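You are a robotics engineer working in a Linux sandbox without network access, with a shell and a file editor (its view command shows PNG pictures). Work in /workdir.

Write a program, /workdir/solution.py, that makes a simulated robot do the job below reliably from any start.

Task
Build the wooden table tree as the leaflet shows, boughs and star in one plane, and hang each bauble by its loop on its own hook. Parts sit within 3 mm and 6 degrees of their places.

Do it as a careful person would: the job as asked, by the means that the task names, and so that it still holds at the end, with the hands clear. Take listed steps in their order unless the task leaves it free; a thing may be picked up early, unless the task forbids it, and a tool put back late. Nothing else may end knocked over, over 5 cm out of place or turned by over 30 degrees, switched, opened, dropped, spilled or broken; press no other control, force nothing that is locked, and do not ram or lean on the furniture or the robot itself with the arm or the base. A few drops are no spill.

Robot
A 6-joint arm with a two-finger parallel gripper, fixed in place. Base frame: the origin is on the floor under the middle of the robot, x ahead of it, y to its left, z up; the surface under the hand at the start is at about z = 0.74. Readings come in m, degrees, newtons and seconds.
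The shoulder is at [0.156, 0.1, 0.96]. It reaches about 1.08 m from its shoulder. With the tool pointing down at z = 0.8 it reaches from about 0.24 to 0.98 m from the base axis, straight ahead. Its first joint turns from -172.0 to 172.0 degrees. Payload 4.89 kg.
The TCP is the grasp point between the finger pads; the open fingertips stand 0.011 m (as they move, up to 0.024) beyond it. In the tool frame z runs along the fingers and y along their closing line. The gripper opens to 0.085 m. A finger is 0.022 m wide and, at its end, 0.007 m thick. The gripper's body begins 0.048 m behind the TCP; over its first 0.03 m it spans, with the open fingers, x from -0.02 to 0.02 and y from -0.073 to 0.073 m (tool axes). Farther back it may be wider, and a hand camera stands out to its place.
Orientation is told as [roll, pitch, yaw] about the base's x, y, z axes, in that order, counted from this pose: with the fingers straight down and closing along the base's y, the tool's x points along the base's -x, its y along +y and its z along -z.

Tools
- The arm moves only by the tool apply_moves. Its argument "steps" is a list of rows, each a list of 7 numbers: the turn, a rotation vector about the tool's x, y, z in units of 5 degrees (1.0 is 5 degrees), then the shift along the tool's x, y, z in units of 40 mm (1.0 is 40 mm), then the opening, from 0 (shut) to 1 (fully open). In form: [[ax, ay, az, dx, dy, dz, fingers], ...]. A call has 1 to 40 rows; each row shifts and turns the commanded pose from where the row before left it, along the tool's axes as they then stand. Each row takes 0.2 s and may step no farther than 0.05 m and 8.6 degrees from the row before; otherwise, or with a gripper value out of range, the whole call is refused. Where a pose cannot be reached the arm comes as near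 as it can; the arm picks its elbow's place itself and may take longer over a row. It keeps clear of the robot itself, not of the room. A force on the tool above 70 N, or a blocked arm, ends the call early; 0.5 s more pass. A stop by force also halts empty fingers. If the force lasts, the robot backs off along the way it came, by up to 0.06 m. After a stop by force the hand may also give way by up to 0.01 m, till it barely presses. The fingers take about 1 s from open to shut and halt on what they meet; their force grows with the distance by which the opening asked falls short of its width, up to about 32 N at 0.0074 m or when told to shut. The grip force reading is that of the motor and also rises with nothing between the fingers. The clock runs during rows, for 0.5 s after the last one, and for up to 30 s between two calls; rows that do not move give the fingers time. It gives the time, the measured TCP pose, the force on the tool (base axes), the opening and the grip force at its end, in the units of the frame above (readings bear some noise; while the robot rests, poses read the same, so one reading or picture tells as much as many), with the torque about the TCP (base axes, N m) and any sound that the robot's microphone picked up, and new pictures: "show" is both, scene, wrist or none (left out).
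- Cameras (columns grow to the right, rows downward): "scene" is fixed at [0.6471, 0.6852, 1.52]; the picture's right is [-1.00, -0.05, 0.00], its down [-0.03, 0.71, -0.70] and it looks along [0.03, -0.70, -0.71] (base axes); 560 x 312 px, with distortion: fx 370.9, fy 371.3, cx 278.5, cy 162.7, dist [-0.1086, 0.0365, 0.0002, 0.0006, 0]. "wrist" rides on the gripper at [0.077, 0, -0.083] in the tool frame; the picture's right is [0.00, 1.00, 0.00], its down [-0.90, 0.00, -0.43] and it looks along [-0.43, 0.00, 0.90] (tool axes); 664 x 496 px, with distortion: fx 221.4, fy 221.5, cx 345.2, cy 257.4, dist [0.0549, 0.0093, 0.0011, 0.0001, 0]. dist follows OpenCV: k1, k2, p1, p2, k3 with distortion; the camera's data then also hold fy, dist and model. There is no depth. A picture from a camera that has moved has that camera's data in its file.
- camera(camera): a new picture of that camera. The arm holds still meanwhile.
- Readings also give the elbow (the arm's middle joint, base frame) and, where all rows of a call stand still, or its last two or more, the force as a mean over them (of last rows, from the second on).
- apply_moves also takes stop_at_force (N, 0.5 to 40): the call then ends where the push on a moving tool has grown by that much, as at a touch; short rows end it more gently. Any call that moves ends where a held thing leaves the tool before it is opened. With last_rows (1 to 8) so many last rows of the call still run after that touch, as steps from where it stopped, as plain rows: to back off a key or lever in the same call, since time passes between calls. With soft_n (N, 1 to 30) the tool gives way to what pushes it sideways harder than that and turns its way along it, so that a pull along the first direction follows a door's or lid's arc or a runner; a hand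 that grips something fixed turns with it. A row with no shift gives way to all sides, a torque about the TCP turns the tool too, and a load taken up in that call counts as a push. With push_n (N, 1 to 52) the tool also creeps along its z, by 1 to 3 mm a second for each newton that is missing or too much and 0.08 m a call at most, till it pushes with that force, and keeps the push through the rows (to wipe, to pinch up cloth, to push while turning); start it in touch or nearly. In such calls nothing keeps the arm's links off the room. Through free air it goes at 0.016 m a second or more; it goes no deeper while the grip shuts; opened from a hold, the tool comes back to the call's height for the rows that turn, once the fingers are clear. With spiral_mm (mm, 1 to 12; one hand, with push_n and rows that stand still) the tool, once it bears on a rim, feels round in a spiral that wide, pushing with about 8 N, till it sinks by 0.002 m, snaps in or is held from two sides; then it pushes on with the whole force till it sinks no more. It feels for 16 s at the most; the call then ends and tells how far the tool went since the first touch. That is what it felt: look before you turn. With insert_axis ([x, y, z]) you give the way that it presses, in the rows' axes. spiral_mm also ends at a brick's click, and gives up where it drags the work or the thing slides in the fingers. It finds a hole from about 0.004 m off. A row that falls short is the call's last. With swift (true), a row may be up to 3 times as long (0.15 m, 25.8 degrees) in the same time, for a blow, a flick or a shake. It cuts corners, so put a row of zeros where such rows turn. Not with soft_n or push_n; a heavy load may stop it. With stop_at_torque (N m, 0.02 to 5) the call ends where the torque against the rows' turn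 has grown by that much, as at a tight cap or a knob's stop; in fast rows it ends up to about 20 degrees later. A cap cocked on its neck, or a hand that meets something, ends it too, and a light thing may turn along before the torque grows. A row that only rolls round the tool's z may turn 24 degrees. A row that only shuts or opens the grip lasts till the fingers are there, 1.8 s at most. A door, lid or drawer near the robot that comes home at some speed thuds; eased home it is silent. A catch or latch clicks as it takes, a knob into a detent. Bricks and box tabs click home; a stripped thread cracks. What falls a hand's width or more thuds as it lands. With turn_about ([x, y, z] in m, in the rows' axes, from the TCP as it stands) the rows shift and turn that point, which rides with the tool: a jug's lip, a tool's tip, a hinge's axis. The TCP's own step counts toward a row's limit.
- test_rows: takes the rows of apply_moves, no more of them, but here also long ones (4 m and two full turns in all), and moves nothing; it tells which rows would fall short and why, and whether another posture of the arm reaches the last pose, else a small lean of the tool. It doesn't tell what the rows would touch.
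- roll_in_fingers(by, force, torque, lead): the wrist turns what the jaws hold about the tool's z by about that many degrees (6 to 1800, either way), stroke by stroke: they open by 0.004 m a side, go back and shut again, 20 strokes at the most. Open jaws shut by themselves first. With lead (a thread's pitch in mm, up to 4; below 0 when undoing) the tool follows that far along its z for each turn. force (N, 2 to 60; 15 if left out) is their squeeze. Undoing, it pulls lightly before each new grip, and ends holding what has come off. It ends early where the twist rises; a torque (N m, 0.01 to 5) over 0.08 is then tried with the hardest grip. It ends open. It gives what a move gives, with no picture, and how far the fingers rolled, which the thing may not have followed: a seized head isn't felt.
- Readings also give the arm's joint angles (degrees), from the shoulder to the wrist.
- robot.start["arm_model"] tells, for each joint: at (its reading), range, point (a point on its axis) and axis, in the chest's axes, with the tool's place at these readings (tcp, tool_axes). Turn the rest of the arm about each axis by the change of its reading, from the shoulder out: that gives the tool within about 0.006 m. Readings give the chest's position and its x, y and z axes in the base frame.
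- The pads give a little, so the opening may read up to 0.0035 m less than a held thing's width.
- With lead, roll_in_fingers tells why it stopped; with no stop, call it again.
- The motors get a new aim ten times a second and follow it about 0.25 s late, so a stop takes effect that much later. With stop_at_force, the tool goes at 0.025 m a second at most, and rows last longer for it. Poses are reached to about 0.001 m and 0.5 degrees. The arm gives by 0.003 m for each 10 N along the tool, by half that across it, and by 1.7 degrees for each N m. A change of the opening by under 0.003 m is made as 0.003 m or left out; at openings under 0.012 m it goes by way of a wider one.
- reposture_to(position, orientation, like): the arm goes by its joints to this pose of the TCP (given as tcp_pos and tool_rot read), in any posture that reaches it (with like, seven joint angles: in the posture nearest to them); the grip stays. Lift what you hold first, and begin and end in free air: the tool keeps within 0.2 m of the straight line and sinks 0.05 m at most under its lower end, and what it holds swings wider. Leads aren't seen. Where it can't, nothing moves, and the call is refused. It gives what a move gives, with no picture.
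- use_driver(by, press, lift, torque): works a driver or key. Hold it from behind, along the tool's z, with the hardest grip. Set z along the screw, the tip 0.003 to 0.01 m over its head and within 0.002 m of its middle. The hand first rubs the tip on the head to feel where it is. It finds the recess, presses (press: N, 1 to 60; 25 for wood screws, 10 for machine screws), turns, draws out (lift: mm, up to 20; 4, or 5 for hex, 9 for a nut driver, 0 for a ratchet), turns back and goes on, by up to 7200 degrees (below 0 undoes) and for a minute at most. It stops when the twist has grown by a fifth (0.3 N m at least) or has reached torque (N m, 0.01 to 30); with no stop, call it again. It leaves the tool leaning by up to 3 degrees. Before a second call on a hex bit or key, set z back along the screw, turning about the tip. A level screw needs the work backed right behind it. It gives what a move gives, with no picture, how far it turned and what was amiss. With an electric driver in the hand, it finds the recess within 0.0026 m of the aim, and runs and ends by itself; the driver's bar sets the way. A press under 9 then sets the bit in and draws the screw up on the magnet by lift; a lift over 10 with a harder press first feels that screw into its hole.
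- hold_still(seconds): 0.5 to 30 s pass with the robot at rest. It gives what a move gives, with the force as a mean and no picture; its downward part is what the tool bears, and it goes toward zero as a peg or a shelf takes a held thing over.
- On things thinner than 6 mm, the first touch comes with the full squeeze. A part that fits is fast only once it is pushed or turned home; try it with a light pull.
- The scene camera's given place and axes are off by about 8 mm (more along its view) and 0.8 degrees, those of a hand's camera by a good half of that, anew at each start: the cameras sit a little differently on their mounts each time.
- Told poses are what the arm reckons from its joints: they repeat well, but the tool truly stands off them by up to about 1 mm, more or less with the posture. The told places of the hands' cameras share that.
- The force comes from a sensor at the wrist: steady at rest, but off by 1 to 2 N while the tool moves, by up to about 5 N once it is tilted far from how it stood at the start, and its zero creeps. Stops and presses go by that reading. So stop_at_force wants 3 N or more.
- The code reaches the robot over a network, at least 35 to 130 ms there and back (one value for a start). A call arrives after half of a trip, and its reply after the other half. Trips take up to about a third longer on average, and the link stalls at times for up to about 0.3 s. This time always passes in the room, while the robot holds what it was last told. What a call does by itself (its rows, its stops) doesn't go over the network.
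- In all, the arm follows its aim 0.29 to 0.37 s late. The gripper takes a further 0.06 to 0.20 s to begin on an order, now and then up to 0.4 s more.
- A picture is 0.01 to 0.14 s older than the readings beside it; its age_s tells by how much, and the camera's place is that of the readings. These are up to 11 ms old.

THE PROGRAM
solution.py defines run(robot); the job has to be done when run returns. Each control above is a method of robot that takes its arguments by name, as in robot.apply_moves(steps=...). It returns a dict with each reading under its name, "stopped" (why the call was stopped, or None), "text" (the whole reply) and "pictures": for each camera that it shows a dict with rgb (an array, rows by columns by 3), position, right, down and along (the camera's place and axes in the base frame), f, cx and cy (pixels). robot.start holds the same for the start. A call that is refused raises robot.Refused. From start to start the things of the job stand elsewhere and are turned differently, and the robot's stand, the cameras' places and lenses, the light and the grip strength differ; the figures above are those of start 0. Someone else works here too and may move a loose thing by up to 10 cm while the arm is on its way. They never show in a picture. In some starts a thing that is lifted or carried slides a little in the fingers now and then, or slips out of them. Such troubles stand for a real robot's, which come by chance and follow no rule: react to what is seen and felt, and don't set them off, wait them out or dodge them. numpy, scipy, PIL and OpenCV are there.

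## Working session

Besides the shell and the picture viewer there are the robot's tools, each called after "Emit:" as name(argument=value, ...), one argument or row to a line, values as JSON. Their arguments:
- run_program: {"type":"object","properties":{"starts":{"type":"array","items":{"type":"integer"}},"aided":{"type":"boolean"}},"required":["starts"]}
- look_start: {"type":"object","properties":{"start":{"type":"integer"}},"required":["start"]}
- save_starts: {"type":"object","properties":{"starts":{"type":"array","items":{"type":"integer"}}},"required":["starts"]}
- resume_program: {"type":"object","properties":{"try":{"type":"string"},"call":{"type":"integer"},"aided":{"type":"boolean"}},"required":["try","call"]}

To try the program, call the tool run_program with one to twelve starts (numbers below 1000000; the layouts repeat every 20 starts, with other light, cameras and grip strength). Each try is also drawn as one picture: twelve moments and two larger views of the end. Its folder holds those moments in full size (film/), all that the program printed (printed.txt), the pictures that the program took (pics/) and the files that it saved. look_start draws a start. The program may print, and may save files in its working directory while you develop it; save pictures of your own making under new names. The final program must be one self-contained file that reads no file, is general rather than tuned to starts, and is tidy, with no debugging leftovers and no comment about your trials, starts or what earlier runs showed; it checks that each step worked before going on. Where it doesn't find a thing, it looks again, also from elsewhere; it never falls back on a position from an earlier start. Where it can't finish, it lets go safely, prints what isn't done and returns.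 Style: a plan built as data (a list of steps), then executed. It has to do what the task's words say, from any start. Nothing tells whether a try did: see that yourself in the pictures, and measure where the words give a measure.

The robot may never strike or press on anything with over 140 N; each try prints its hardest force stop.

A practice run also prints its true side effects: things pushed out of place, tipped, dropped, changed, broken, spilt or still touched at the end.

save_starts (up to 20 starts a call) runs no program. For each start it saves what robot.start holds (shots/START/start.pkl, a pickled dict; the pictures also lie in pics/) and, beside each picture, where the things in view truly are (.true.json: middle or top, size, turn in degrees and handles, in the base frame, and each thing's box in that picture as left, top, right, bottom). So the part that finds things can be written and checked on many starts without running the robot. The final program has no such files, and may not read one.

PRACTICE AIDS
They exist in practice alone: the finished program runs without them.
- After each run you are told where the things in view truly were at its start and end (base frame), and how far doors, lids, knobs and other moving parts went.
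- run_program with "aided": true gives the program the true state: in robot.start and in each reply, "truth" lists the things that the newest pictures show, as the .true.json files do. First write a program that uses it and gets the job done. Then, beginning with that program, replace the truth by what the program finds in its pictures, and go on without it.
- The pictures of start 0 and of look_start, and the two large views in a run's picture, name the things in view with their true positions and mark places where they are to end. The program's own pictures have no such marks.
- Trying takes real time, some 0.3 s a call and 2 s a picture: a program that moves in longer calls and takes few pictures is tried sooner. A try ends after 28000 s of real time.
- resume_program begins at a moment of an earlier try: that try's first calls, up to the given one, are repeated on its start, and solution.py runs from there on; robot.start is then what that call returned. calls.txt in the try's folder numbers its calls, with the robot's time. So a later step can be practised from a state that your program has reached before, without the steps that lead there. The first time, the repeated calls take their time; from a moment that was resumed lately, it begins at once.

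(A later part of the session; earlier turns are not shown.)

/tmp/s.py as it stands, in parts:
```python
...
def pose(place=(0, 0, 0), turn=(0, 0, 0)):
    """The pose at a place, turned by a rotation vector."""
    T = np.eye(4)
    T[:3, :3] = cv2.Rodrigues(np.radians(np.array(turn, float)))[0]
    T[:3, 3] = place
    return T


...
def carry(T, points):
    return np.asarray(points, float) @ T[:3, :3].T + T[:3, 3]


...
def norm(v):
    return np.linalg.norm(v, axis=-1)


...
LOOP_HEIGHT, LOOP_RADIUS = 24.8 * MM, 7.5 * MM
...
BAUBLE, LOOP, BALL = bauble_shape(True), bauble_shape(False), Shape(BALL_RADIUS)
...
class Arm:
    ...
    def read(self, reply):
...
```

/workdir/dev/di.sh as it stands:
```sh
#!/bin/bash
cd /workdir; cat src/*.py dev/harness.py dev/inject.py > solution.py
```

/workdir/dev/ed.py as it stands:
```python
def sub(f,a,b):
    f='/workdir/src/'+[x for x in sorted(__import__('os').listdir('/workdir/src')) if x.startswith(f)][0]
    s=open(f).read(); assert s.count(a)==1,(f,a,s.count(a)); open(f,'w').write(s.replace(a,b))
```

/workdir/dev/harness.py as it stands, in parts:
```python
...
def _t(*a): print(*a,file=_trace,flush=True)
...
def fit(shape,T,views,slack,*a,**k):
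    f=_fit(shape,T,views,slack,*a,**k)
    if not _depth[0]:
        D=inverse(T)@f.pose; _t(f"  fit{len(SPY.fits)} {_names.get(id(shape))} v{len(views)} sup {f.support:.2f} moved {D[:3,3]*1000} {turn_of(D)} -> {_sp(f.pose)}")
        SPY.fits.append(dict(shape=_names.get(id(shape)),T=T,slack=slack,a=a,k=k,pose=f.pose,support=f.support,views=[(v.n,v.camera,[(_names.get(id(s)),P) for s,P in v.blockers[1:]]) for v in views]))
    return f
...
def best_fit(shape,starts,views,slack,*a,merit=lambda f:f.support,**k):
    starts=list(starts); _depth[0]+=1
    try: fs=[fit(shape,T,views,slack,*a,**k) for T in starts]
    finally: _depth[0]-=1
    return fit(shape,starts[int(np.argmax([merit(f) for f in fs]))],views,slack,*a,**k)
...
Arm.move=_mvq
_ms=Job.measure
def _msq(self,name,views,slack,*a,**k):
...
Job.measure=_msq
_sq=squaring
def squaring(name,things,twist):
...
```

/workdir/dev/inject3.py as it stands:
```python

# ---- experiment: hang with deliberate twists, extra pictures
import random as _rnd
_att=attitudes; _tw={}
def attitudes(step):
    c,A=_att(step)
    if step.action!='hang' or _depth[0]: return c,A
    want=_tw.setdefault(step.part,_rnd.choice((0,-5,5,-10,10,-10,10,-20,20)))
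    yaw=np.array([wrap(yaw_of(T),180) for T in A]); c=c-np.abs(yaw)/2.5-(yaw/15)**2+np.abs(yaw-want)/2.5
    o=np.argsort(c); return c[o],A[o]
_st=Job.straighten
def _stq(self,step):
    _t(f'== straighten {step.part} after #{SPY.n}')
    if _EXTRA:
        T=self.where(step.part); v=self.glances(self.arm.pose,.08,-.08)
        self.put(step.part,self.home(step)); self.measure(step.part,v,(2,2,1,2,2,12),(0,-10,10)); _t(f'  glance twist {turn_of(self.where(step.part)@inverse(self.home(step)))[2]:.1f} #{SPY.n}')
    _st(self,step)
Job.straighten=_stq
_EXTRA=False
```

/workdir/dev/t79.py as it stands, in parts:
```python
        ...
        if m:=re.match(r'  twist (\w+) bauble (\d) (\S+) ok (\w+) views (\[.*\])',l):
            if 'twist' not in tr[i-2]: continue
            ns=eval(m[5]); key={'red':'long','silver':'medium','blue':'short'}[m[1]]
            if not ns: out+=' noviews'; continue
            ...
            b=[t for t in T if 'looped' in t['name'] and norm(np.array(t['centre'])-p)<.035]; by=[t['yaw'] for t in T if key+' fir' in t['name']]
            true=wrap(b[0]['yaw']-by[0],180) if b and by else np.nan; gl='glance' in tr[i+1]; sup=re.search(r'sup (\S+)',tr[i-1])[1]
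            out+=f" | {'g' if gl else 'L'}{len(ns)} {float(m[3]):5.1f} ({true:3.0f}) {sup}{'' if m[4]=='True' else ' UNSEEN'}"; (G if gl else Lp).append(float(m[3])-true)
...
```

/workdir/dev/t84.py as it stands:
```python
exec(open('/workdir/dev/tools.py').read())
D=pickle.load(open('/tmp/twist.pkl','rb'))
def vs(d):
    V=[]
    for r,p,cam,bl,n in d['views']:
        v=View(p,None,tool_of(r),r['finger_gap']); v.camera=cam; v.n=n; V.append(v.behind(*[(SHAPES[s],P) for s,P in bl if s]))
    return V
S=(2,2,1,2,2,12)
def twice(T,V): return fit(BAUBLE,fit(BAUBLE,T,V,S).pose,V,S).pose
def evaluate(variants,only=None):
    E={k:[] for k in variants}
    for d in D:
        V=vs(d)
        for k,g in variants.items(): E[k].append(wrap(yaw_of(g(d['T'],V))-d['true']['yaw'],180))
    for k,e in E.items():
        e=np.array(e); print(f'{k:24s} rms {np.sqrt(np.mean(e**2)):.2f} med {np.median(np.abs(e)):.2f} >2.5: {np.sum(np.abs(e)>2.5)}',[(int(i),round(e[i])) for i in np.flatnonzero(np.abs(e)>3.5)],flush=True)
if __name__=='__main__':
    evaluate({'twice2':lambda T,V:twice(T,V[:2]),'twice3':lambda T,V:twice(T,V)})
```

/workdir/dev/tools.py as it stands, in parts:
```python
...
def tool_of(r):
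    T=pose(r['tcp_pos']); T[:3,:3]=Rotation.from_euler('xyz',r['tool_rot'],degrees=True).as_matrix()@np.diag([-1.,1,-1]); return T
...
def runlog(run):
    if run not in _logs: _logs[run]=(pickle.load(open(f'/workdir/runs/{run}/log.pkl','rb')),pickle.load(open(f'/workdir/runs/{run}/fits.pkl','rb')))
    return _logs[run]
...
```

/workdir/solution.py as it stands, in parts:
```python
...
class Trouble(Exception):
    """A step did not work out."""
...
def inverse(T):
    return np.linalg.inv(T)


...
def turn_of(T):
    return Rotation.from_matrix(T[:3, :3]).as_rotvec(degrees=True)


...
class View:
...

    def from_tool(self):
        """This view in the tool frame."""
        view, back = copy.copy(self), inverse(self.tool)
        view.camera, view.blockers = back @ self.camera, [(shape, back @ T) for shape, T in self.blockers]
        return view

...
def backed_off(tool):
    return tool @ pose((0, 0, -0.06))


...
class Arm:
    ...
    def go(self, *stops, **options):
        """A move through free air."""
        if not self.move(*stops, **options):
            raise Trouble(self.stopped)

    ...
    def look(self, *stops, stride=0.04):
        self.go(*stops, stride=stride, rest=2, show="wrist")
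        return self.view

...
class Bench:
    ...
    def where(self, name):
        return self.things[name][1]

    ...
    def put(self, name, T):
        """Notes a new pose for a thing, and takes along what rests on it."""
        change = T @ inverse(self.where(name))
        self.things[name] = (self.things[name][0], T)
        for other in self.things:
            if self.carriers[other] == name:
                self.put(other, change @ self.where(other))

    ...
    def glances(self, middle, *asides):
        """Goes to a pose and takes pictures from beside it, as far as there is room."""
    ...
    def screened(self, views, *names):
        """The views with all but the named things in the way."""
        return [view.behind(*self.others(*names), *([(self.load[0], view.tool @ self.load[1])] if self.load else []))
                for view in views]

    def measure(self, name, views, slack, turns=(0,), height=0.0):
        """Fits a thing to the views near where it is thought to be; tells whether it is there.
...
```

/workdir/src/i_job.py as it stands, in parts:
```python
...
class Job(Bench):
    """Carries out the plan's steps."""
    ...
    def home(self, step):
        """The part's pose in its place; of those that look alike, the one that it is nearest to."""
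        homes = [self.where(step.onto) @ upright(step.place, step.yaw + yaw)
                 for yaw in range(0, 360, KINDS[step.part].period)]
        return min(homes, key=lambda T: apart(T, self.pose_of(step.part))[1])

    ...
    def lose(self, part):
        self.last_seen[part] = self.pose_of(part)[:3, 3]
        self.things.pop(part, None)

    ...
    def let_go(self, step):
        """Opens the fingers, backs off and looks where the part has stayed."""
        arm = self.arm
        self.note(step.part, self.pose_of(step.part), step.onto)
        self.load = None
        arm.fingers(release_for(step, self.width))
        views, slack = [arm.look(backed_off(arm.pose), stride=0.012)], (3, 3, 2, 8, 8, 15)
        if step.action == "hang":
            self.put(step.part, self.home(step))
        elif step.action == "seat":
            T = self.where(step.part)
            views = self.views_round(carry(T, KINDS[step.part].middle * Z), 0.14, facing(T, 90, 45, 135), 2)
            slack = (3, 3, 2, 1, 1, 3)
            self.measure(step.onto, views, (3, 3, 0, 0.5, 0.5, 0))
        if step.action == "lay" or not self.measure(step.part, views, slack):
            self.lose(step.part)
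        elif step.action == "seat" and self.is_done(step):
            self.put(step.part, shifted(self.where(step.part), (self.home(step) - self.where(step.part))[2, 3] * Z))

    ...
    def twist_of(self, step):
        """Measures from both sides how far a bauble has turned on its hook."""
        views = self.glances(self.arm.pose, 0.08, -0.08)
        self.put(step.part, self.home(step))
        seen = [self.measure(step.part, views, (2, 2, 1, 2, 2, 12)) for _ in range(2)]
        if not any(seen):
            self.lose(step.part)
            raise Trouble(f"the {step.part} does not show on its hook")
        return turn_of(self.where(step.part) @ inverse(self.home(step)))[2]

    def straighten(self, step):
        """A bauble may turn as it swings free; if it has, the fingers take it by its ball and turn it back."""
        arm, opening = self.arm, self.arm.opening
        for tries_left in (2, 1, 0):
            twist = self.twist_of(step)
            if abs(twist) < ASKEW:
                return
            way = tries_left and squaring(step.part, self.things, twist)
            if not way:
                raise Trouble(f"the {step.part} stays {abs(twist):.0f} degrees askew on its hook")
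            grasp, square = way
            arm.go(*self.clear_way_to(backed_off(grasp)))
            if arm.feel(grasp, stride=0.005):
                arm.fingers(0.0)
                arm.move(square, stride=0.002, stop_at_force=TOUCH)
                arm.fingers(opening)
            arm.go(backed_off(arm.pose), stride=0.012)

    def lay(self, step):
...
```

View /workdir/v/a.png

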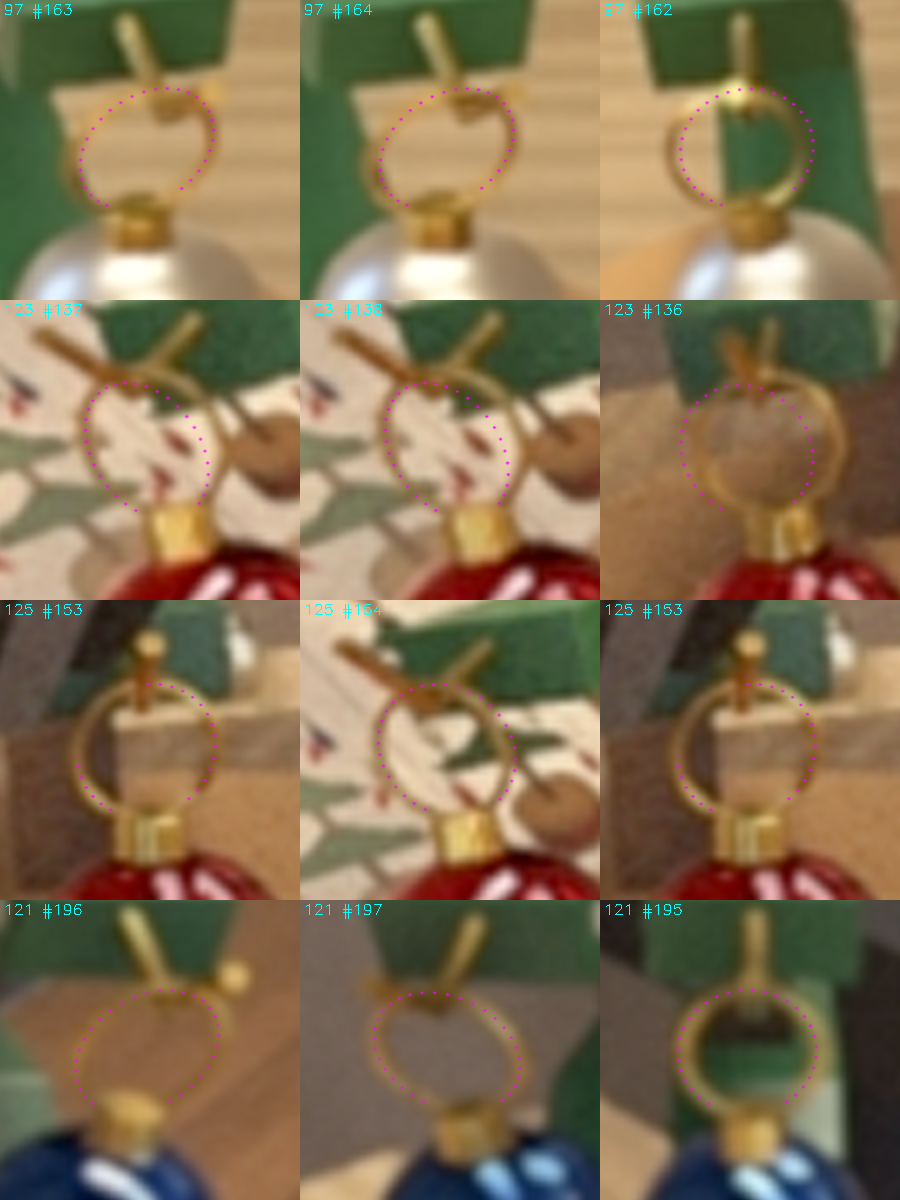

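```bash
cd /workdir; cat > /tmp/v.py <<'EOF'
exec(open('/workdir/dev/t84.py').read().split("if __name__")[0])
def about_loop(T): return T@pose((LOOP_HEIGHT)*Z)
def yellow(V,k=1.5):
    W=[]
    for v in V:
        w=copy.copy(v); r,g,b=np.moveaxis(v.image,2,0); y=np.clip(128+k*(g-b),0,255)
        w.image=np.dstack([y,y,y]).astype(np.float32); w.light=w.image/255; W.append(w)
    return W
def multi(T,V,ts=(0,-8,8,-16,16),S1=S): return best_fit(BAUBLE,[T@pose(turn=t*Z) for t in ts],V,S1).pose
def loopmulti(T,V,S2=(1,1,1,1,1,12),ts=(0,-6,6),r=(3,2,2)):
    P=fit(BAUBLE,T,V,S).pose; return best_fit(LOOP,[P@pose(turn=t*Z) for t in ts],V,S2,r).pose
A={'multi+refit':lambda T,V:fit(BAUBLE,multi(T,V),V,S).pose,
   'loopmulti':loopmulti,
   'thrice':lambda T,V:fit(BAUBLE,twice(T,V),V,S,(2,2)).pose,
   'twice+loop':lambda T,V:fit(LOOP,twice(T,V),V,(1,1,1,1,1,12),(2,2,2)).pose}
B={'yellow loop':lambda T,V:fit(LOOP,fit(BAUBLE,T,V,S).pose,yellow(V),(1,1,1,1,1,20),(3,2,2)).pose,
   'both loop':lambda T,V:fit(LOOP,fit(BAUBLE,T,V,S).pose,V+yellow(V),(1,1,1,1,1,20),(3,2,2)).pose,
   'both twice':lambda T,V:twice(T,V+yellow(V)),
   'narrow':lambda T,V:fit(BAUBLE,fit(BAUBLE,T,V,S,(3,3,2,2)).pose,V,S,(2,2,2)).pose,
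   'yellow only':lambda T,V:fit(LOOP,fit(LOOP,T,yellow(V),(2,2,1,1,1,20),(4,3,2,2)).pose,yellow(V),(1,1,1,1,1,20),(2,2)).pose}
evaluate([A,B][int(sys.argv[1])])
EOF
(python /tmp/v.py 0 > /tmp/a0.txt &  python /tmp/v.py 1 > /tmp/a1.txt; wait); cat /tmp/a0.txt /tmp/a1.txt
```

```text
multi+refit              rms 1.41 med 0.71 >2.5: 9 [(101, -6), (102, 4), (125, 6)]
loopmulti                rms 1.47 med 0.87 >2.5: 14 [(2, 4), (77, 4), (84, 6)]
thrice                   rms 1.44 med 0.84 >2.5: 8 [(121, -5), (125, 8)]
twice+loop               rms 1.42 med 0.84 >2.5: 10 [(121, -4), (125, 8)]
yellow loop              rms 1.55 med 1.01 >2.5: 12 [(9, -5), (30, 7), (67, 5), (96, 5), (120, -4), (148, -4), (156, -4)]
both loop                rms 1.01 med 0.68 >2.5: 1 []
both twice               rms 1.02 med 0.76 >2.5: 2 [(80, 4)]
narrow                   rms 1.40 med 0.79 >2.5: 10 [(121, -4), (125, 5), (143, -6)]
yellow only              rms 2.32 med 1.22 >2.5: 29 [(9, -5), (12, 5), (24, -5), (26, 5), (29, 6), (51, 5), (67, 5), (75, 4), (79, 5), (80, -5), (96, 7), (120, -7), (132, -4), (143, 12), (153, 4), (156, -4)]
```

```bash
cd /workdir; cat > /tmp/v.py <<'EOF'
exec(open('/workdir/dev/t84.py').read().split("if __name__")[0])
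def yellow(V,w=(0,1.5,-1.5)):
    W=[]
    for v in V:
        u=copy.copy(v); u.image=np.dstack([v.image@np.float32(w)]*3); u.light=u.image/255; W.append(u)
    return V+W
def bl(T,V,W,S2=(1,1,1,1,1,20)): return fit(LOOP,fit(BAUBLE,T,V,S).pose,W,S2,(3,2,2)).pose
sup=[]
def rec(T,V):
    f=fit(BAUBLE,T,V,S); sup.append((f.support,fit(BAUBLE,T,yellow(V),S).support)); return f.pose
A={'loop 1.5':lambda T,V:bl(T,V,yellow(V)),'loop 1':lambda T,V:bl(T,V,yellow(V,(0,1,-1))),'loop 2.5':lambda T,V:bl(T,V,yellow(V,(0,2.5,-2.5))),
   'loop rg':lambda T,V:bl(T,V,yellow(V,(.5,1,-1.5))),'sup':rec}
B={'both,loop':lambda T,V:bl(T,yellow(V),yellow(V)),'twice':lambda T,V:twice(T,yellow(V)),'loop 2 views':lambda T,V:bl(T,V[:2],yellow(V[:2])),
   'loop s30':lambda T,V:bl(T,V,yellow(V),(1,1,1,2,2,30))}
evaluate([A,B][int(sys.argv[1])])
if sup: print(np.sort(sup,0)[:6].T)
EOF
(python /tmp/v.py 0 > /tmp/a0.txt &  python /tmp/v.py 1 > /tmp/a1.txt; wait); cat /tmp/a0.txt /tmp/a1.txt
```

```text
loop 1.5                 rms 1.01 med 0.68 >2.5: 1 []
loop 1                   rms 1.03 med 0.69 >2.5: 3 []
loop 2.5                 rms 1.01 med 0.72 >2.5: 1 []
loop rg                  rms 1.04 med 0.76 >2.5: 0 []
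sup                      rms 1.43 med 0.85 >2.5: 13 [(27, 5), (97, 4), (124, -5)]
[[0.56 0.62 0.63 0.64 0.65 0.65]
 [0.45 0.48 0.5  0.54 0.55 0.55]]
both,loop                rms 1.01 med 0.67 >2.5: 1 [(80, 4)]
twice                    rms 1.03 med 0.76 >2.5: 2 [(80, 4)]
loop 2 views             rms 1.35 med 0.63 >2.5: 3 [(123, -12)]
loop s30                 rms 0.99 med 0.70 >2.5: 1 []
```

```bash
cd /workdir; cat > /tmp/e.py <<'EOF'
exec(open('dev/ed.py').read())
sub('c_','''    def from_tool(self):''','''    def yellowness(self):
        """This view with only how yellow it is, in which gold wire stands out from print and shadows."""
        view = copy.copy(self)
        view.image = np.dstack([1.5 * (self.image[..., 1] - self.image[..., 2])] * 3)
        view.light = view.image / 255
        return view

    def from_tool(self):''')
sub('i_','''        views = self.glances(self.arm.pose, 0.08, -0.08)
        self.put(step.part, self.home(step))
        seen = [self.measure(step.part, views, (2, 2, 1, 2, 2, 12)) for _ in range(2)]
        if not any(seen):
            self.lose(step.part)
            raise Trouble(f"the {step.part} does not show on its hook")
        return turn_of(self.where(step.part) @ inverse(self.home(step)))[2]
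''','''        name, home = step.part, self.home(step)
        views = [self.arm.view] + self.glances(self.arm.pose, 0.08, -0.08)
        self.put(name, home)
        if not self.measure(name, views, (2, 2, 1, 2, 2, 12)):
            self.lose(name)
            raise Trouble(f"the {name} does not show on its hook")
        views = self.screened(views + [view.yellowness() for view in views], name)
        self.put(name, fit(LOOP, self.where(name), views, (1, 1, 1, 1, 1, 20), (3, 2, 2)).pose)
        return turn_of(self.where(name) @ inverse(home))[2]
''')
sub('i_','''            arm.go(backed_off(arm.pose), stride=0.012)
''','''            arm.look(backed_off(arm.pose), stride=0.012)
''')
s=open('dev/harness.py').read()
a=s.index('_ms=Job.measure'); b=s.index('_sq=squaring')
s=s[:a]+'''_to=Job.twist_of
def _toq(self,step):
    n=SPY.n; r=_to(self,step); _t(f'  twist {step.part} {r:.1f} ok True views {list(range(n,SPY.n+1))}'); return r
Job.twist_of=_toq
'''+s[b:]
open('dev/harness.py','w').write(s)
s=open('dev/t79.py').read().replace("            if 'twist' not in tr[i-2]: continue\n","").replace("tr[i-1])[1]","tr[i-2])[1]")
open('dev/t79.py','w').write(s)
EOF
python /tmp/e.py; grep -n "def twist_of" -A32 src/i_job.py; cat src/*.py dev/harness.py dev/inject3.py > solution.py; python -c "import ast;ast.parse(open('solution.py').read())"
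```

```text
325:    def twist_of(self, step):
326-        """Measures from both sides how far a bauble has turned on its hook."""
327-        name, home = step.part, self.home(step)
328-        views = [self.arm.view] + self.glances(self.arm.pose, 0.08, -0.08)
329-        self.put(name, home)
330-        if not self.measure(name, views, (2, 2, 1, 2, 2, 12)):
331-            self.lose(name)
332-            raise Trouble(f"the {name} does not show on its hook")
333-        views = self.screened(views + [view.yellowness() for view in views], name)
334-        self.put(name, fit(LOOP, self.where(name), views, (1, 1, 1, 1, 1, 20), (3, 2, 2)).pose)
335-        return turn_of(self.where(name) @ inverse(home))[2]
336-
337-    def straighten(self, step):
338-        """A bauble may turn as it swings free; if it has, the fingers take it by its ball and turn it back."""
339-        arm, opening = self.arm, self.arm.opening
340-        for tries_left in (2, 1, 0):
341-            twist = self.twist_of(step)
342-            if abs(twist) < ASKEW:
343-                return
344-            way = tries_left and squaring(step.part, self.things, twist)
345-            if not way:
346-                raise Trouble(f"the {step.part} stays {abs(twist):.0f} degrees askew on its hook")
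347-            grasp, square = way
348-            arm.go(*self.clear_way_to(backed_off(grasp)))
349-            if arm.feel(grasp, stride=0.005):
350-                arm.fingers(0.0)
351-                arm.move(square, stride=0.002, stop_at_force=TOUCH)
352-                arm.fingers(opening)
353-            arm.look(backed_off(arm.pose), stride=0.012)
354-
355-    def lay(self, step):
356-        above, down = (stage @ inverse(self.load[1]) for stage in self.line_up(step))
357-        self.arm.go(above, stride=0.02)
```

Emit:
run_program(
  starts=[243,245,248,249,250,253],
  aided=true,
)

```text
start 243: the program ran to its end; ended at 690 s after 240 calls; force stops 0; side effects: none; picture: runs/044_start243/film.png
truly, at the start (base frame, m): round tree foot middle [0.73, -0.077, 0.758], turned 106.0 degrees; stepped tree trunk middle [0.938, 0.016, 0.878], turned -138.0 degrees; tree star middle [0.569, -0.226, 0.802], turned -121.0 degrees; long fir bough middle [0.993, 0.19, 0.757], turned 107.0 degrees; looped red bauble middle [0.432, -0.111, 0.785], turned -121.0 degrees; looped red bauble middle [0.402, -0.162, 0.785], turned -121.0 degrees; medium fir bough middle [0.807, 0.197, 0.757], turned -50.0 degrees; looped silver bauble middle [0.48, -0.139, 0.785], turned -121.0 degrees; looped silver bauble middle [0.45, -0.191, 0.785], turned -121.0 degrees; short fir bough middle [0.627, 0.098, 0.757], turned 60.0 degrees; looped blue bauble middle [0.529, -0.167, 0.785], turned -121.0 degrees; looped blue bauble middle [0.498, -0.219, 0.785], turned -121.0 degrees
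truly, at the end (base frame, m): round tree foot middle [0.73, -0.077, 0.758], turned 106.0 degrees; stepped tree trunk middle [0.73, -0.077, 0.879], turned -164.0 degrees; tree star middle [0.73, -0.077, 1.026], turned -165.0 degrees; long fir bough middle [0.73, -0.077, 0.845], turned -164.0 degrees; looped red bauble middle [0.61, -0.111, 0.81], turned -164.0 degrees; looped red bauble middle [0.85, -0.043, 0.81], turned 15.0 degrees; medium fir bough middle [0.73, -0.077, 0.909], turned 16.0 degrees; looped silver bauble middle [0.64, -0.102, 0.874], turned -164.0 degrees; looped silver bauble middle [0.819, -0.052, 0.874], turned 16.0 degrees; short fir bough middle [0.73, -0.077, 0.973], turned 15.0 degrees; looped blue bauble middle [0.788, -0.062, 0.938], turned 14.0 degrees; looped blue bauble middle [0.671, -0.093, 0.938], turned -166.0 degrees; trunk holder block middle [0.938, 0.016, 0.755], turned -138.0 degrees; tree leaflet middle [0.869, -0.275, 0.873], turned -135.0 degrees; dimpled bauble board middle [0.49, -0.18, 0.753], turned -121.0 degrees
The tree is built and its baubles hang.

start 245: the program ran to its end; ended at 704 s after 233 calls; force stops 0; side effects: none; picture: runs/044_start245/film.png
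truly, at the start (base frame, m): round tree foot middle [0.33, -0.472, 0.758], turned 138.0 degrees; stepped tree trunk middle [0.524, -0.571, 0.878], turned -151.0 degrees; tree star middle [0.132, -0.665, 0.802], turned -173.0 degrees; long fir bough middle [0.723, -0.547, 0.757], turned -113.0 degrees; looped red bauble middle [0.14, -0.486, 0.785], turned -173.0 degrees; looped red bauble middle [0.08, -0.493, 0.785], turned -173.0 degrees; medium fir bough middle [0.63, -0.469, 0.757], turned -90.0 degrees; looped silver bauble middle [0.147, -0.542, 0.785], turned -173.0 degrees; looped silver bauble middle [0.087, -0.549, 0.785], turned -173.0 degrees; short fir bough middle [0.533, -0.404, 0.757], turned 72.0 degrees; looped blue bauble middle [0.154, -0.597, 0.785], turned -173.0 degrees; looped blue bauble middle [0.094, -0.605, 0.785], turned -173.0 degrees; dimpled bauble board middle [0.12, -0.574, 0.753], turned -173.0 degrees
truly, at the end (base frame, m): round tree foot middle [0.33, -0.472, 0.758], turned 138.0 degrees; stepped tree trunk middle [0.33, -0.472, 0.879], turned -132.0 degrees; tree star middle [0.33, -0.472, 1.026], turned -43.0 degrees; long fir bough middle [0.33, -0.472, 0.845], turned -42.0 degrees; looped red bauble middle [0.237, -0.388, 0.81], turned -42.0 degrees; looped red bauble middle [0.422, -0.555, 0.81], turned 139.0 degrees; medium fir bough middle [0.33, -0.472, 0.909], turned -42.0 degrees; looped silver bauble middle [0.261, -0.41, 0.874], turned 138.0 degrees; looped silver bauble middle [0.398, -0.535, 0.874], turned 137.0 degrees; short fir bough middle [0.33, -0.472, 0.973], turned 137.0 degrees; looped blue bauble middle [0.285, -0.43, 0.938], turned 137.0 degrees; looped blue bauble middle [0.374, -0.514, 0.938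], turned 137.0 degrees; trunk holder block middle [0.524, -0.571, 0.755], turned -151.0 degrees
Setback: the red bauble 1 cannot be brought to its place.
The tree is built and its baubles hang.

start 248: the program ran to its end; ended at 754 s after 253 calls; force stops 0; side effects: none; picture: runs/044_start248/film.png
truly, at the start (base frame, m): round tree foot middle [0.647, -0.014, 0.758], turned -138.0 degrees; stepped tree trunk middle [0.945, -0.034, 0.878], turned -142.0 degrees; tree star middle [0.488, -0.224, 0.802], turned -145.0 degrees; long fir bough middle [0.859, 0.256, 0.757], turned -52.0 degrees; looped red bauble middle [0.411, -0.062, 0.785], turned -145.0 degrees; looped red bauble middle [0.362, -0.097, 0.785], turned -145.0 degrees; medium fir bough middle [0.83, 0.171, 0.757], turned -55.0 degrees; looped silver bauble middle [0.443, -0.108, 0.785], turned -145.0 degrees; looped silver bauble middle [0.394, -0.142, 0.785], turned -145.0 degrees; short fir bough middle [0.692, 0.141, 0.757], turned -58.0 degrees; looped blue bauble middle [0.475, -0.154, 0.785], turned -145.0 degrees; looped blue bauble middle [0.426, -0.188, 0.785], turned -145.0 degrees; dimpled bauble board middle [0.435, -0.149, 0.753], turned -145.0 degrees; tree leaflet middle [0.746, -0.241, 0.873], turned -128.0 degrees
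truly, at the end (base frame, m): round tree foot middle [0.648, -0.014, 0.758], turned -139.0 degrees; stepped tree trunk middle [0.648, -0.014, 0.879], turned -49.0 degrees; tree star middle [0.648, -0.014, 1.026], turned -140.0 degrees; long fir bough middle [0.648, -0.014, 0.845], turned 41.0 degrees; looped red bauble middle [0.555, -0.096, 0.81], turned 44.0 degrees; looped red bauble middle [0.742, 0.068, 0.81], turned -139.0 degrees; medium fir bough middle [0.648, -0.014, 0.909], turned 41.0 degrees; looped silver bauble middle [0.578, -0.074, 0.874], turned -141.0 degrees; looped silver bauble middle [0.718, 0.047, 0.874], turned -139.0 degrees; short fir bough middle [0.648, -0.014, 0.973], turned 40.0 degrees; looped blue bauble middle [0.602, -0.053, 0.938], turned -140.0 degrees; looped blue bauble middle [0.694, 0.026, 0.938], turned 41.0 degrees; dimpled bauble board middle [0.435, -0.149, 0.753], turned -145.0 degrees; tree leaflet middle [0.746, -0.241, 0.873], turned -128.0 degrees
The tree is built and its baubles hang.

start 249: the program ran to its end; ended at 682 s after 226 calls; force stops 0; side effects: none; picture: runs/044_start249/film.png
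truly, at the start (base frame, m): round tree foot middle [0.633, -0.118, 0.758], turned -68.0 degrees; stepped tree trunk middle [0.822, -0.04, 0.878], turned -130.0 degrees; tree star middle [0.54, -0.307, 0.802], turned -137.0 degrees; long fir bough middle [0.893, 0.156, 0.757], turned -38.0 degrees; looped red bauble middle [0.44, -0.158, 0.785], turned -137.0 degrees; looped red bauble middle [0.396, -0.199, 0.785], turned -137.0 degrees; medium fir bough middle [0.813, 0.114, 0.757], turned -29.0 degrees; looped silver bauble middle [0.478, -0.199, 0.785], turned -137.0 degrees; looped silver bauble middle [0.435, -0.24, 0.785], turned -137.0 degrees; short fir bough middle [0.581, 0.084, 0.757], turned 29.0 degrees; looped blue bauble middle [0.517, -0.239, 0.785], turned -137.0 degrees; looped blue bauble middle [0.473, -0.281, 0.785], turned -137.0 degrees
truly, at the end (base frame, m): round tree foot middle [0.632, -0.118, 0.758], turned -68.0 degrees; stepped tree trunk middle [0.633, -0.118, 0.879], turned -68.0 degrees; tree star middle [0.633, -0.118, 1.026], turned -156.0 degrees; long fir bough middle [0.632, -0.118, 0.845], turned 21.0 degrees; looped red bauble middle [0.516, -0.163, 0.81], turned -157.0 degrees; looped red bauble middle [0.749, -0.073, 0.81], turned 22.0 degrees; medium fir bough middle [0.632, -0.118, 0.909], turned 22.0 degrees; looped silver bauble middle [0.547, -0.154, 0.874], turned -158.0 degrees; looped silver bauble middle [0.718, -0.083, 0.874], turned 22.0 degrees; short fir bough middle [0.633, -0.118, 0.973], turned 22.0 degrees; looped blue bauble middle [0.689, -0.095, 0.938], turned 23.0 degrees; looped blue bauble middle [0.577, -0.141, 0.938], turned -156.0 degrees; trunk holder block middle [0.822, -0.04, 0.755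], turned -130.0 degrees; dimpled bauble board middle [0.477, -0.241, 0.753], turned -137.0 degrees; tree leaflet middle [0.796, -0.29, 0.873], turned -135.0 degrees
The tree is built and its baubles hang.

start 250: the program ran to its end; ended at 605 s after 202 calls; force stops 0; side effects: none; picture: runs/044_start250/film.png
truly, at the start (base frame, m): round tree foot middle [0.554, -0.127, 0.758], turned -51.0 degrees; stepped tree trunk middle [0.899, -0.095, 0.878], turned -107.0 degrees; tree star middle [0.453, -0.309, 0.802], turned -135.0 degrees; long fir bough middle [0.965, 0.092, 0.757], turned -46.0 degrees; looped red bauble middle [0.349, -0.163, 0.785], turned -135.0 degrees; looped red bauble middle [0.306, -0.205, 0.785], turned -135.0 degrees; medium fir bough middle [0.782, 0.117, 0.757], turned 164.0 degrees; looped silver bauble middle [0.388, -0.202, 0.785], turned -135.0 degrees; looped silver bauble middle [0.346, -0.245, 0.785], turned -135.0 degrees; short fir bough middle [0.715, 0.008, 0.757], turned -36.0 degrees; looped blue bauble middle [0.428, -0.242, 0.785], turned -135.0 degrees; looped blue bauble middle [0.386, -0.284, 0.785], turned -135.0 degrees; dimpled bauble board middle [0.388, -0.244, 0.753], turned -135.0 degrees; tree leaflet middle [0.737, -0.366, 0.873], turned -139.0 degrees
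truly, at the end (base frame, m): round tree foot middle [0.554, -0.127, 0.758], turned -52.0 degrees; stepped tree trunk middle [0.554, -0.127, 0.879], turned -142.0 degrees; tree star middle [0.554, -0.127, 1.026], turned -142.0 degrees; long fir bough middle [0.554, -0.127, 0.845], turned 39.0 degrees; looped red bauble middle [0.457, -0.205, 0.81], turned -142.0 degrees; looped red bauble middle [0.65, -0.049, 0.81], turned -137.0 degrees; medium fir bough middle [0.554, -0.127, 0.909], turned -142.0 degrees; looped silver bauble middle [0.481, -0.184, 0.874], turned -145.0 degrees; looped silver bauble middle [0.627, -0.069, 0.874], turned 38.0 degrees; short fir bough middle [0.554, -0.127, 0.973], turned -141.0 degrees; looped blue bauble middle [0.601, -0.09, 0.938], turned 38.0 degrees; looped blue bauble middle [0.507, -0.165, 0.938], turned -140.0 degrees; dimpled bauble board middle [0.388, -0.244, 0.753], turned -135.0 degrees
The tree is built and its baubles hang.

start 253: the program ran to its end; ended at 713 s after 242 calls; force stops 0; side effects: none; picture: runs/044_start253/film.png
truly, at the start (base frame, m): round tree foot middle [0.273, -0.503, 0.758], turned -162.0 degrees; stepped tree trunk middle [0.474, -0.698, 0.878], turned -168.0 degrees; tree star middle [0.054, -0.553, 0.802], turned 180.0 degrees; long fir bough middle [0.577, -0.542, 0.757], turned 97.0 degrees; looped red bauble middle [0.084, -0.376, 0.785], turned 180.0 degrees; looped red bauble middle [0.024, -0.376, 0.785], turned 180.0 degrees; medium fir bough middle [0.506, -0.512, 0.757], turned -95.0 degrees; looped silver bauble middle [0.084, -0.432, 0.785], turned 180.0 degrees; looped silver bauble middle [0.024, -0.432, 0.785], turned 180.0 degrees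; short fir bough middle [0.424, -0.469, 0.757], turned -102.0 degrees; looped blue bauble middle [0.084, -0.488, 0.785], turned 180.0 degrees; looped blue bauble middle [0.024, -0.488, 0.785], turned 180.0 degrees; dimpled bauble board middle [0.054, -0.461, 0.753], turned 180.0 degrees
truly, at the end (base frame, m): round tree foot middle [0.273, -0.505, 0.758], turned -163.0 degrees; stepped tree trunk middle [0.274, -0.505, 0.879], turned -164.0 degrees; tree star middle [0.274, -0.505, 1.026], turned 16.0 degrees; long fir bough middle [0.273, -0.505, 0.845], turned -163.0 degrees; looped red bauble middle [0.154, -0.541, 0.81], turned 16.0 degrees; looped red bauble middle [0.392, -0.47, 0.81], turned -164.0 degrees; medium fir bough middle [0.273, -0.505, 0.909], turned 16.0 degrees; looped silver bauble middle [0.164, -0.6, 0.763], turned 14.0 degrees; looped silver bauble middle [0.363, -0.48, 0.874], turned -164.0 degrees; short fir bough middle [0.274, -0.505, 0.973], turned 16.0 degrees; looped blue bauble middle [0.216, -0.522, 0.938], turned 21.0 degrees; looped blue bauble middle [0.332, -0.488, 0.938], turned -163.0 degrees; dimpled bauble board middle [0.054, -0.462, 0.753], turned 180.0 degrees; tree leaflet middle [0.167, -0.782, 0.873], turned 177.0 degrees
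Setback: the silver bauble 1's loop is off the line of its hook.
Setback: the silver bauble 1 cannot be brought to its place.
Setback: the silver bauble 1 cannot be brought to its place.
Setback: the silver bauble 1 cannot be brought to its place.
Setback: the silver bauble 1 cannot be brought to its place.
Setback: the silver bauble 1 cannot be brought to its place.
Setback: the silver bauble 1 cannot be brought to its place.
Setback: the silver bauble 1 cannot be brought to its place.
Not done: silver bauble 1
```

```bash
cd /workdir; python dev/t79.py 044 > /tmp/o.txt; grep -e "~~\|loop\|UNSEEN" /tmp/o.txt | cut -c1-220; awk '/== take silver bauble 1/{f=1} /== take silver bauble 2/{f=0} f' runs/044_start253/trace.txt | cut -c1-185 | grep -v "BALL" | head -60; echo; awk '/== take red bauble 1/{f=1} /== take red bauble 2/{f=0} f' runs/044_start245/trace.txt | cut -c1-185 | grep "way\|==\|!!\|load"
```

```text
      ~~ tight #77 [('long bough', 18, 0)] 12
      !! hang: the silver bauble 1's loop is off the line of its hook
loop 54 1.81 10.4
== take silver bauble 1 after #164
  way hang silver bauble 1 cost -2.66 lean 30 grip [-4.89  0.   18.03] att [  16.31  -22.86 -169.19] 0.1s
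    #165 t=468.6 18r {'show': 'wrist'} [  89.  -387.7  844.5] F[-1.7, -0.5, 0.3] gap 0.0424   
    #166 t=470.1 4r {'show': 'wrist'} [  88.5 -432.8  843.6] F[-1.5, 0.5, -0.2] gap 0.0424   
  fit96 BAUBLE v2 sup 0.87 moved [ 0.95 -0.32 -0.08] [-0.07  0.82 -0.06] -> [  83.14 -432.75  775.92] yaw 179.84 up [-0.82 -0.07]
    #167 t=473.9 15r {'stop_at_force': 3.5, 'show': 'wrist'} [  88.2 -432.8  794.6] F[-1.2, -0.6, 0.2] gap 0.0424   
  fit97 BAUBLE v1 sup 0.87 moved [ 0.18 -0.07  0.28] [0.18 0.11 0.03] -> [  82.95 -432.68  776.2 ] yaw 179.87 up [-0.92  0.11]
  fit98 BAUBLE v3 sup 0.84 moved [-0.2  -0.08  0.33] [ 0.12 -0.32  0.04] -> [  83.33 -432.66  776.25] yaw 179.88 up [-0.5   0.05]
    #168 t=475.5 2r  [  88.3 -432.7  794.9] F[-1.6, 0.1, 1.4] gap 0.0281   
    #169 t=477.5 6r  [  88.3 -433.3  844.7] F[-1.3, -0.3, -0.5] gap 0.0281   
== hang silver bauble 1 after #169
  way hang silver bauble 1 cost -2.84 lean 31 grip [-5.03 -0.06 18.31] att [  16.31  -22.86 -169.19] 0.0s
    #170 t=494.1 40r  [ 178.4 -486.5 1100.5] F[0.3, -0.1, 0.9] gap 0.0275   
    #171 t=496.0 6r {'show': 'wrist'} [ 130.8 -501.4  972.5] F[0.3, 0.2, 1.0] gap 0.0275   
    #172 t=497.8 5r {'show': 'wrist'} [ 149.9 -571.2  921.1] F[0.0, 0.4, 0.6] gap 0.0275   
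  fit99 BAUBLE v2 sup 0.35 moved [ 0.16 -0.53  0.19] [-1.04  0.04 -0.  ] -> [ 4.82 -0.53 18.22] yaw 179.97 up [-29.36   1.25]
  fit101 BAUBLE v2 sup 0.59 moved [-0.67  0.01  0.37] [ 2.88  0.16 -0.01] -> [ 5.86 -0.18 11.25] yaw 179.96 up [-29.06  -9.62]
  load SLID [-4.3  -0.2   5.64] [ 9.88  0.16 -0.  ]
  fit102 medium bough v2 sup 0.83 moved [0.65 0.3  0.2 ] [-0.82  0.2  -1.02] -> [ 272.55 -506.05  892.73] yaw -164.31 up [0.14 0.02]
  way hang silver bauble 1 cost 2.26 lean 32 grip [-0.77  2.3  12.45] att [   0.53  -12.21 -174.59] 0.1s
    #173 t=504.7 27r {'stop_at_force': 5.0, 'show': 'wrist'} [ 150.8 -536.4  894. ] F[-0.3, 0.9, 0.9] gap 0.0275   
  fit103 BAUBLE v1 sup 0.51 moved [-0.6   0.09  2.49] [-0.5   0.11  0.01] -> [ 5.1  -0.51  8.83] yaw 179.92 up [-29.19  -9.13]
  fit105 BAUBLE v1 sup 0.71 moved [-0.12  0.01  0.1 ] [-0.72  0.13  0.12] -> [ 5.82 -0.56  7.69] yaw 179.79 up [-29.23  -8.91]
  load SLID [-1.8   0.14  3.1 ] [-0.72  0.13  0.12]
!! hang: the silver bauble 1's loop is off the line of its hook
    #174 t=506.2 3r  [ 150.8 -536.5  894.1] F[0.0, 0.9, 1.0] gap 0.0275   
  way hang silver bauble 1 cost 6.04 lean 32 grip [1.02 2.04 9.38] att [  0.65  24.64 175.31] 0.3s
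== hang silver bauble 1 after #174
  way hang silver bauble 1 cost 6.04 lean 32 grip [1.02 2.04 9.38] att [  0.65  24.64 175.31] 0.2s
    #175 t=508.8 7r {'show': 'wrist'} [ 169.4 -605.2  940.6] F[0.5, 0.5, 0.5] gap 0.0275   
  fit106 BAUBLE v1 sup 0.57 moved [-0.39  0.55  2.61] [ 2.9   0.04 -0.06] -> [ 4.77 -0.42  5.21] yaw 179.85 up [-29.   -11.76]
  fit108 BAUBLE v1 sup 0.80 moved [-0.11 -0.01  0.09] [ 1.04  0.07 -0.09] -> [ 5.63 -0.48  3.74] yaw 179.88 up [-29.2   -9.94]
  load SLID [-1.88  0.62  3.42] [ 1.04  0.07 -0.09]
  fit109 medium bough v1 sup 0.84 moved [-0.53 -0.8   0.09] [-0.21  0.14  0.65] -> [ 272.84 -505.14  892.82] yaw -163.66 up [ 0.07 -0.22]
  way hang silver bauble 1 None 0.2s
!! hang: the silver bauble 1 cannot be brought to its place
    #176 t=510.5 3r  [ 169.3 -605.2  940.6] F[0.3, 0.5, 0.7] gap 0.0275   
  way hang silver bauble 1 None 0.2s
  way lay silver bauble 1 None 0.2s
== lay silver bauble 1 after #176
  way lay silver bauble 1 None 0.1s
!! lay: the silver bauble 1 cannot be brought to its place
    #177 t=512.3 3r  [ 169.3 -605.2  940.6] F[0.3, 0.7, 0.6] gap 0.0275   
  way hang silver bauble 1 None 0.2s
  way lay silver bauble 1 None 0.1s
== lay silver bauble 1 after #177
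  way lay silver bauble 1 None 0.1s
!! lay: the silver bauble 1 cannot be brought to its place
    #178 t=514.1 3r  [ 169.3 -605.2  940.6] F[0.2, 0.7, 0.6] gap 0.0275   
  way hang silver bauble 1 None 0.2s
  way lay silver bauble 1 None 0.1s
== lay silver bauble 1 after #178
  way lay silver bauble 1 None 0.2s
!! lay: the silver bauble 1 cannot be brought to its place
    #179 t=515.9 3r  [ 169.3 -605.2  940.6] F[0.2, 0.8, 0.7] gap 0.0275   
  way hang silver bauble 1 None 0.2s
  way lay silver bauble 1 None 0.1s
== lay silver bauble 1 after #179
  way lay silver bauble 1 None 0.1s
!! lay: the silver bauble 1 cannot be brought to its place

== take red bauble 1 after #109
  way hang red bauble 1 cost -0.27 lean 15 grip [-0.56 -0.1  17.8 ] att [ 15.75  10.75 169.69] 0.4s
== hang red bauble 1 after #114
  way hang red bauble 1 cost 1.78 lean 16 grip [-0.46  0.22 18.16] att [  3.1   35.38 166.47] 0.1s
  load  [-0.33 -0.2   1.42] [ 4.17  0.63 -0.29]
  way hang red bauble 1 None 0.2s
!! hang: the red bauble 1 cannot be brought to its place
  way hang red bauble 1 None 0.2s
  way lay red bauble 1 cost 2.04 lean 16 grip [-0.32  1.64 16.66] att [0. 0. 0.] 0.1s
== lay red bauble 1 after #116
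  way lay red bauble 1 cost 2.04 lean 16 grip [-0.32  1.64 16.66] att [0. 0. 0.] 0.0s
  load  [-0.34  0.59 -0.12] [-0.05  0.36 -0.04]
  way lay red bauble 1 cost 2.04 lean 17 grip [-0.08  1.03 16.79] att [0. 0. 0.] 0.0s
== let_go red bauble 1 after #120
== seek red bauble 1 after #122
== find_fallen red bauble 1 after #122
  way hang red bauble 1 cost 7.01 lean 17 grip [-1.03  2.39 17.62] att [  5.88  33.34 156.83] 6.2s
== take red bauble 1 after #128
  way hang red bauble 1 cost 7.01 lean 17 grip [-1.03  2.39 17.62] att [  5.88  33.34 156.83] 3.6s
== hang red bauble 1 after #133
  way hang red bauble 1 cost -1.41 lean 17 grip [-1.41  0.07 17.76] att [ 15.75  10.75 169.69] 0.0s
  load  [ 0.02 -0.32  0.6 ] [8.53 0.21 0.01]
  way hang red bauble 1 cost 3.16 lean 18 grip [-1.5   2.94 16.91] att [  4.11  46.95 163.74] 0.1s
  load  [ 0.69 -0.16 -0.48] [ 0.73 -0.2  -0.08]
  load  [ 0.34  0.19 -0.02] [ 0.08  0.15 -0.16]
== let_go red bauble 1 after #137
== straighten red bauble 1 after #139
  way hang red bauble 2 cost -1.07 lean 30 grip [-4.89  0.   18.03] att [-7.66 10.23 -4.28] 0.1s
```

```bash
cd /workdir; python - <<'EOF'
exec(open('/workdir/dev/tools.py').read())
L,F=runlog('044_start253')
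for r in L[166:182]:
    for t in r.get('truth',[]):
        if 'silver' in t['name'] and norm(np.array(t['centre'])-r['tcp_pos'])<.04: print(r['n'],r['time'],carry(inverse(tool_of(r)),t['centre'])*1000,t['yaw'],t.get('tilt'))
import re
for l in open('/tmp/o.txt'):
    if any(abs(float(m[1])-float(m[2]))>2.6 for m in re.finditer(r'L3 +(\S+) \( *(\S+)\) (\S+)',l)): print(l.strip()[:170])
EOF
cat dev/t33.py; grep -n -B14 -A3 "~~ tight #77" runs/044*/trace.txt | cut -c1-200 | cut -d/ -f2- | tail -19
```

```text
167 473.9 [ 1.21 -0.83 10.41] 180.0 0
168 475.5 [ 0.74 -1.75  9.85] -180.0 10
169 477.5 [ 0.64 -1.33  9.68] -180.0 10
170 494.1 [ 0.8  -1.6   3.11] 27.0 27
171 496.0 [ 1.18 -1.54  2.98] 27.0 27
172 497.8 [ 0.81 -1.92  0.36] 27.0 27
173 504.7 [ 0.85 -1.54  0.71] 21.0 8
174 506.2 [ 0.87 -1.44  0.81] 21.0 8
175 508.8 [ 0.29 -2.12 -3.32] 13.0 17
176 510.5 [ 0.21 -2.14 -3.27] 13.0 17
177 512.3 [ 0.21 -2.14 -3.27] 13.0 17
178 514.1 [ 0.21 -2.14 -3.27] 13.0 17
179 515.9 [ 0.21 -2.14 -3.27] 13.0 17
180 517.6 [ 0.21 -2.14 -3.27] 13.0 17
181 519.4 [ 0.21 -2.14 -3.27] 13.0 17
044_start249 red 2 | L3   6.3 (  4) 0.78 ->170. -24. -20.] 0.6s | L3   9.0 ( 11) 0.79 ->-160.   16.  -50.] 0.6s | L3  -2.2 (  1) 0.69
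044_start253 red 1 | L3  -4.4 (  6) 0.73 ->[ -0.   8. -25.] 0.1s | L3   8.0 ( 10) 0.84 -> -0.   8. -25.] 0.1s | L3   1.7 (  3) 0.79
exec(open('/workdir/dev/tools.py').read())
# true in-hand poses over time (centre in the tool frame, tilt, yaw) for each grasp, shown only where it changed
for run in sys.argv[1:]:
    L=pickle.load(open(f'/workdir/runs/{run}/log.pkl','rb')); first=None; last=None
    for r in L:
        held=r['call']=='apply_moves' and r['args']['steps'][-1][6]==0 and r['finger_gap']>0.005
        if not held:
            if r.get('pictures') and 'truth' in r: prev=r
            first=None; continue
        if not r.get('pictures'): continue
        T=tool_of(r); pad=carry(T,PADS)
        key={0.024:'bough',0.016:'trunk',0.014:'star',0.028:'bauble'}; w=min(key,key=lambda k:abs(k-r['finger_gap']-.0002))
        pick=lambda r,pad:min([t for t in r['truth'] if key[w] in t['name'] and 'board' not in t['name'] and 'block' not in t['name']] or [None],key=lambda t:0 if t is None else norm(np.array(t['centre'])-pad))
        t=pick(r,pad)
        if t is None or norm(np.array(t['centre'])-pad)>0.06: continue
        if first is None:
            T0=tool_of(prev); t0=pick(prev,carry(T0,PADS)); first=last=(carry(inverse(T0),t0['centre'])*1000,t0['tilt'])
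        c=carry(inverse(T),t['centre'])*1000
        if norm(c-last[0])>2.4: print(run,r['n'],t['name'],'d tool',(c-first[0]).round(1),'d world',(T[:3,:3]@(c-first[0])).round(1),'tilt',t['tilt'],'lean %.0f'%(180-tilt_of(T)),'was lean %.0f'%(180-tilt_of(T0))); last=(c,t['tilt'])
044_start253/trace.txt-143-    #71 t=214.7 19r {'show': 'wrist'} [ 268.1 -492.1 1057.7] F[-0.7, 1.3, 0.0] gap 0.0443   
044_start253/trace.txt-144-    #72 t=217.0 8r {'show': 'wrist'} [ 278.7 -493.8 1057.9] F[-1.2, 0.2, -0.2] gap 0.0443   
044_start253/trace.txt-145-  fit32 TRUNK v2 sup 0.84 moved [ 0.18  0.36 -0.  ] [-0.04  0.09 -0.  ] -> [ 273.34 -505.51  746.07] yaw -162.96 up [-0.1   0.04]
044_start253/trace.txt-146-  fit33 medium bough v2 sup 0.90 moved [-1.11 -0.4  -0.66] [ 0.59 -0.43 -0.04] -> [ 273.05 -505.68  891.95] yaw -163.31 up [-0.01  0.63]
044_start253/trace.txt-147-  way seat short bough cost 0.14 lean 30 grip [12.28  0.   29.28] att [0. 0. 0.] 0.0s
044_start253/trace.txt-148-== take short bough after #72
044_start253/trace.txt-149-  way seat short bough cost 0.14 lean 30 grip [12.28  0.   29.28] att [0. 0. 0.] 0.0s
044_start253/trace.txt-150-    #73 t=221.7 17r {'show': 'wrist'} [ 471.3 -468.9  819. ] F[-1.5, 1.2, -0.3] gap 0.0443   
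044_start253/trace.txt-151-    #74 t=223.2 4r {'show': 'wrist'} [ 427.  -458.6  819.6] F[-0.8, 0.9, -0.4] gap 0.0443   
044_start253/trace.txt-152-  fit34 short bough v2 sup 0.74 moved [-0.22  0.94  0.32] [0.   0.   0.06] -> [ 423.6  -470.59  740.32] yaw 77.84 up [0. 0.]
044_start253/trace.txt-153-    #75 t=227.1 15r {'stop_at_force': 3.5, 'show': 'wrist'} [ 426.2 -458.2  769.9] F[-1.3, 0.6, 0.3] gap 0.0443   
044_start253/trace.txt-154-  fit35 short bough v1 sup 0.82 moved [ 1.19 -0.1   0.39] [ 0.    0.   -0.06] -> [ 423.95 -469.45  740.71] yaw 77.78 up [0. 0.]
044_start253/trace.txt-155-  fit36 short bough v3 sup 0.77 moved [ 0.27 -0.12  0.31] [ 0.    0.   -0.08] -> [ 423.78 -470.35  740.63] yaw 77.76 up [0. 0.]
044_start253/trace.txt-156-    #76 t=229.0 2r  [ 426.2 -458.2  769.9] F[-1.1, 0.7, 0.2] gap 0.024   
044_start253/trace.txt:157:~~ tight #77 [('long bough', 18, 0)] 12
044_start253/trace.txt-158-    #77 t=230.9 6r  [ 426.2 -457.8  819.7] F[-0.8, 1.1, -0.5] gap 0.024   
044_start253/trace.txt-159-== seat short bough after #77
044_start253/trace.txt-160-  way seat short bough cost 0.05 lean 30 grip [12.39  0.   29.27] att [0. 0. 0.] 0.0s
```

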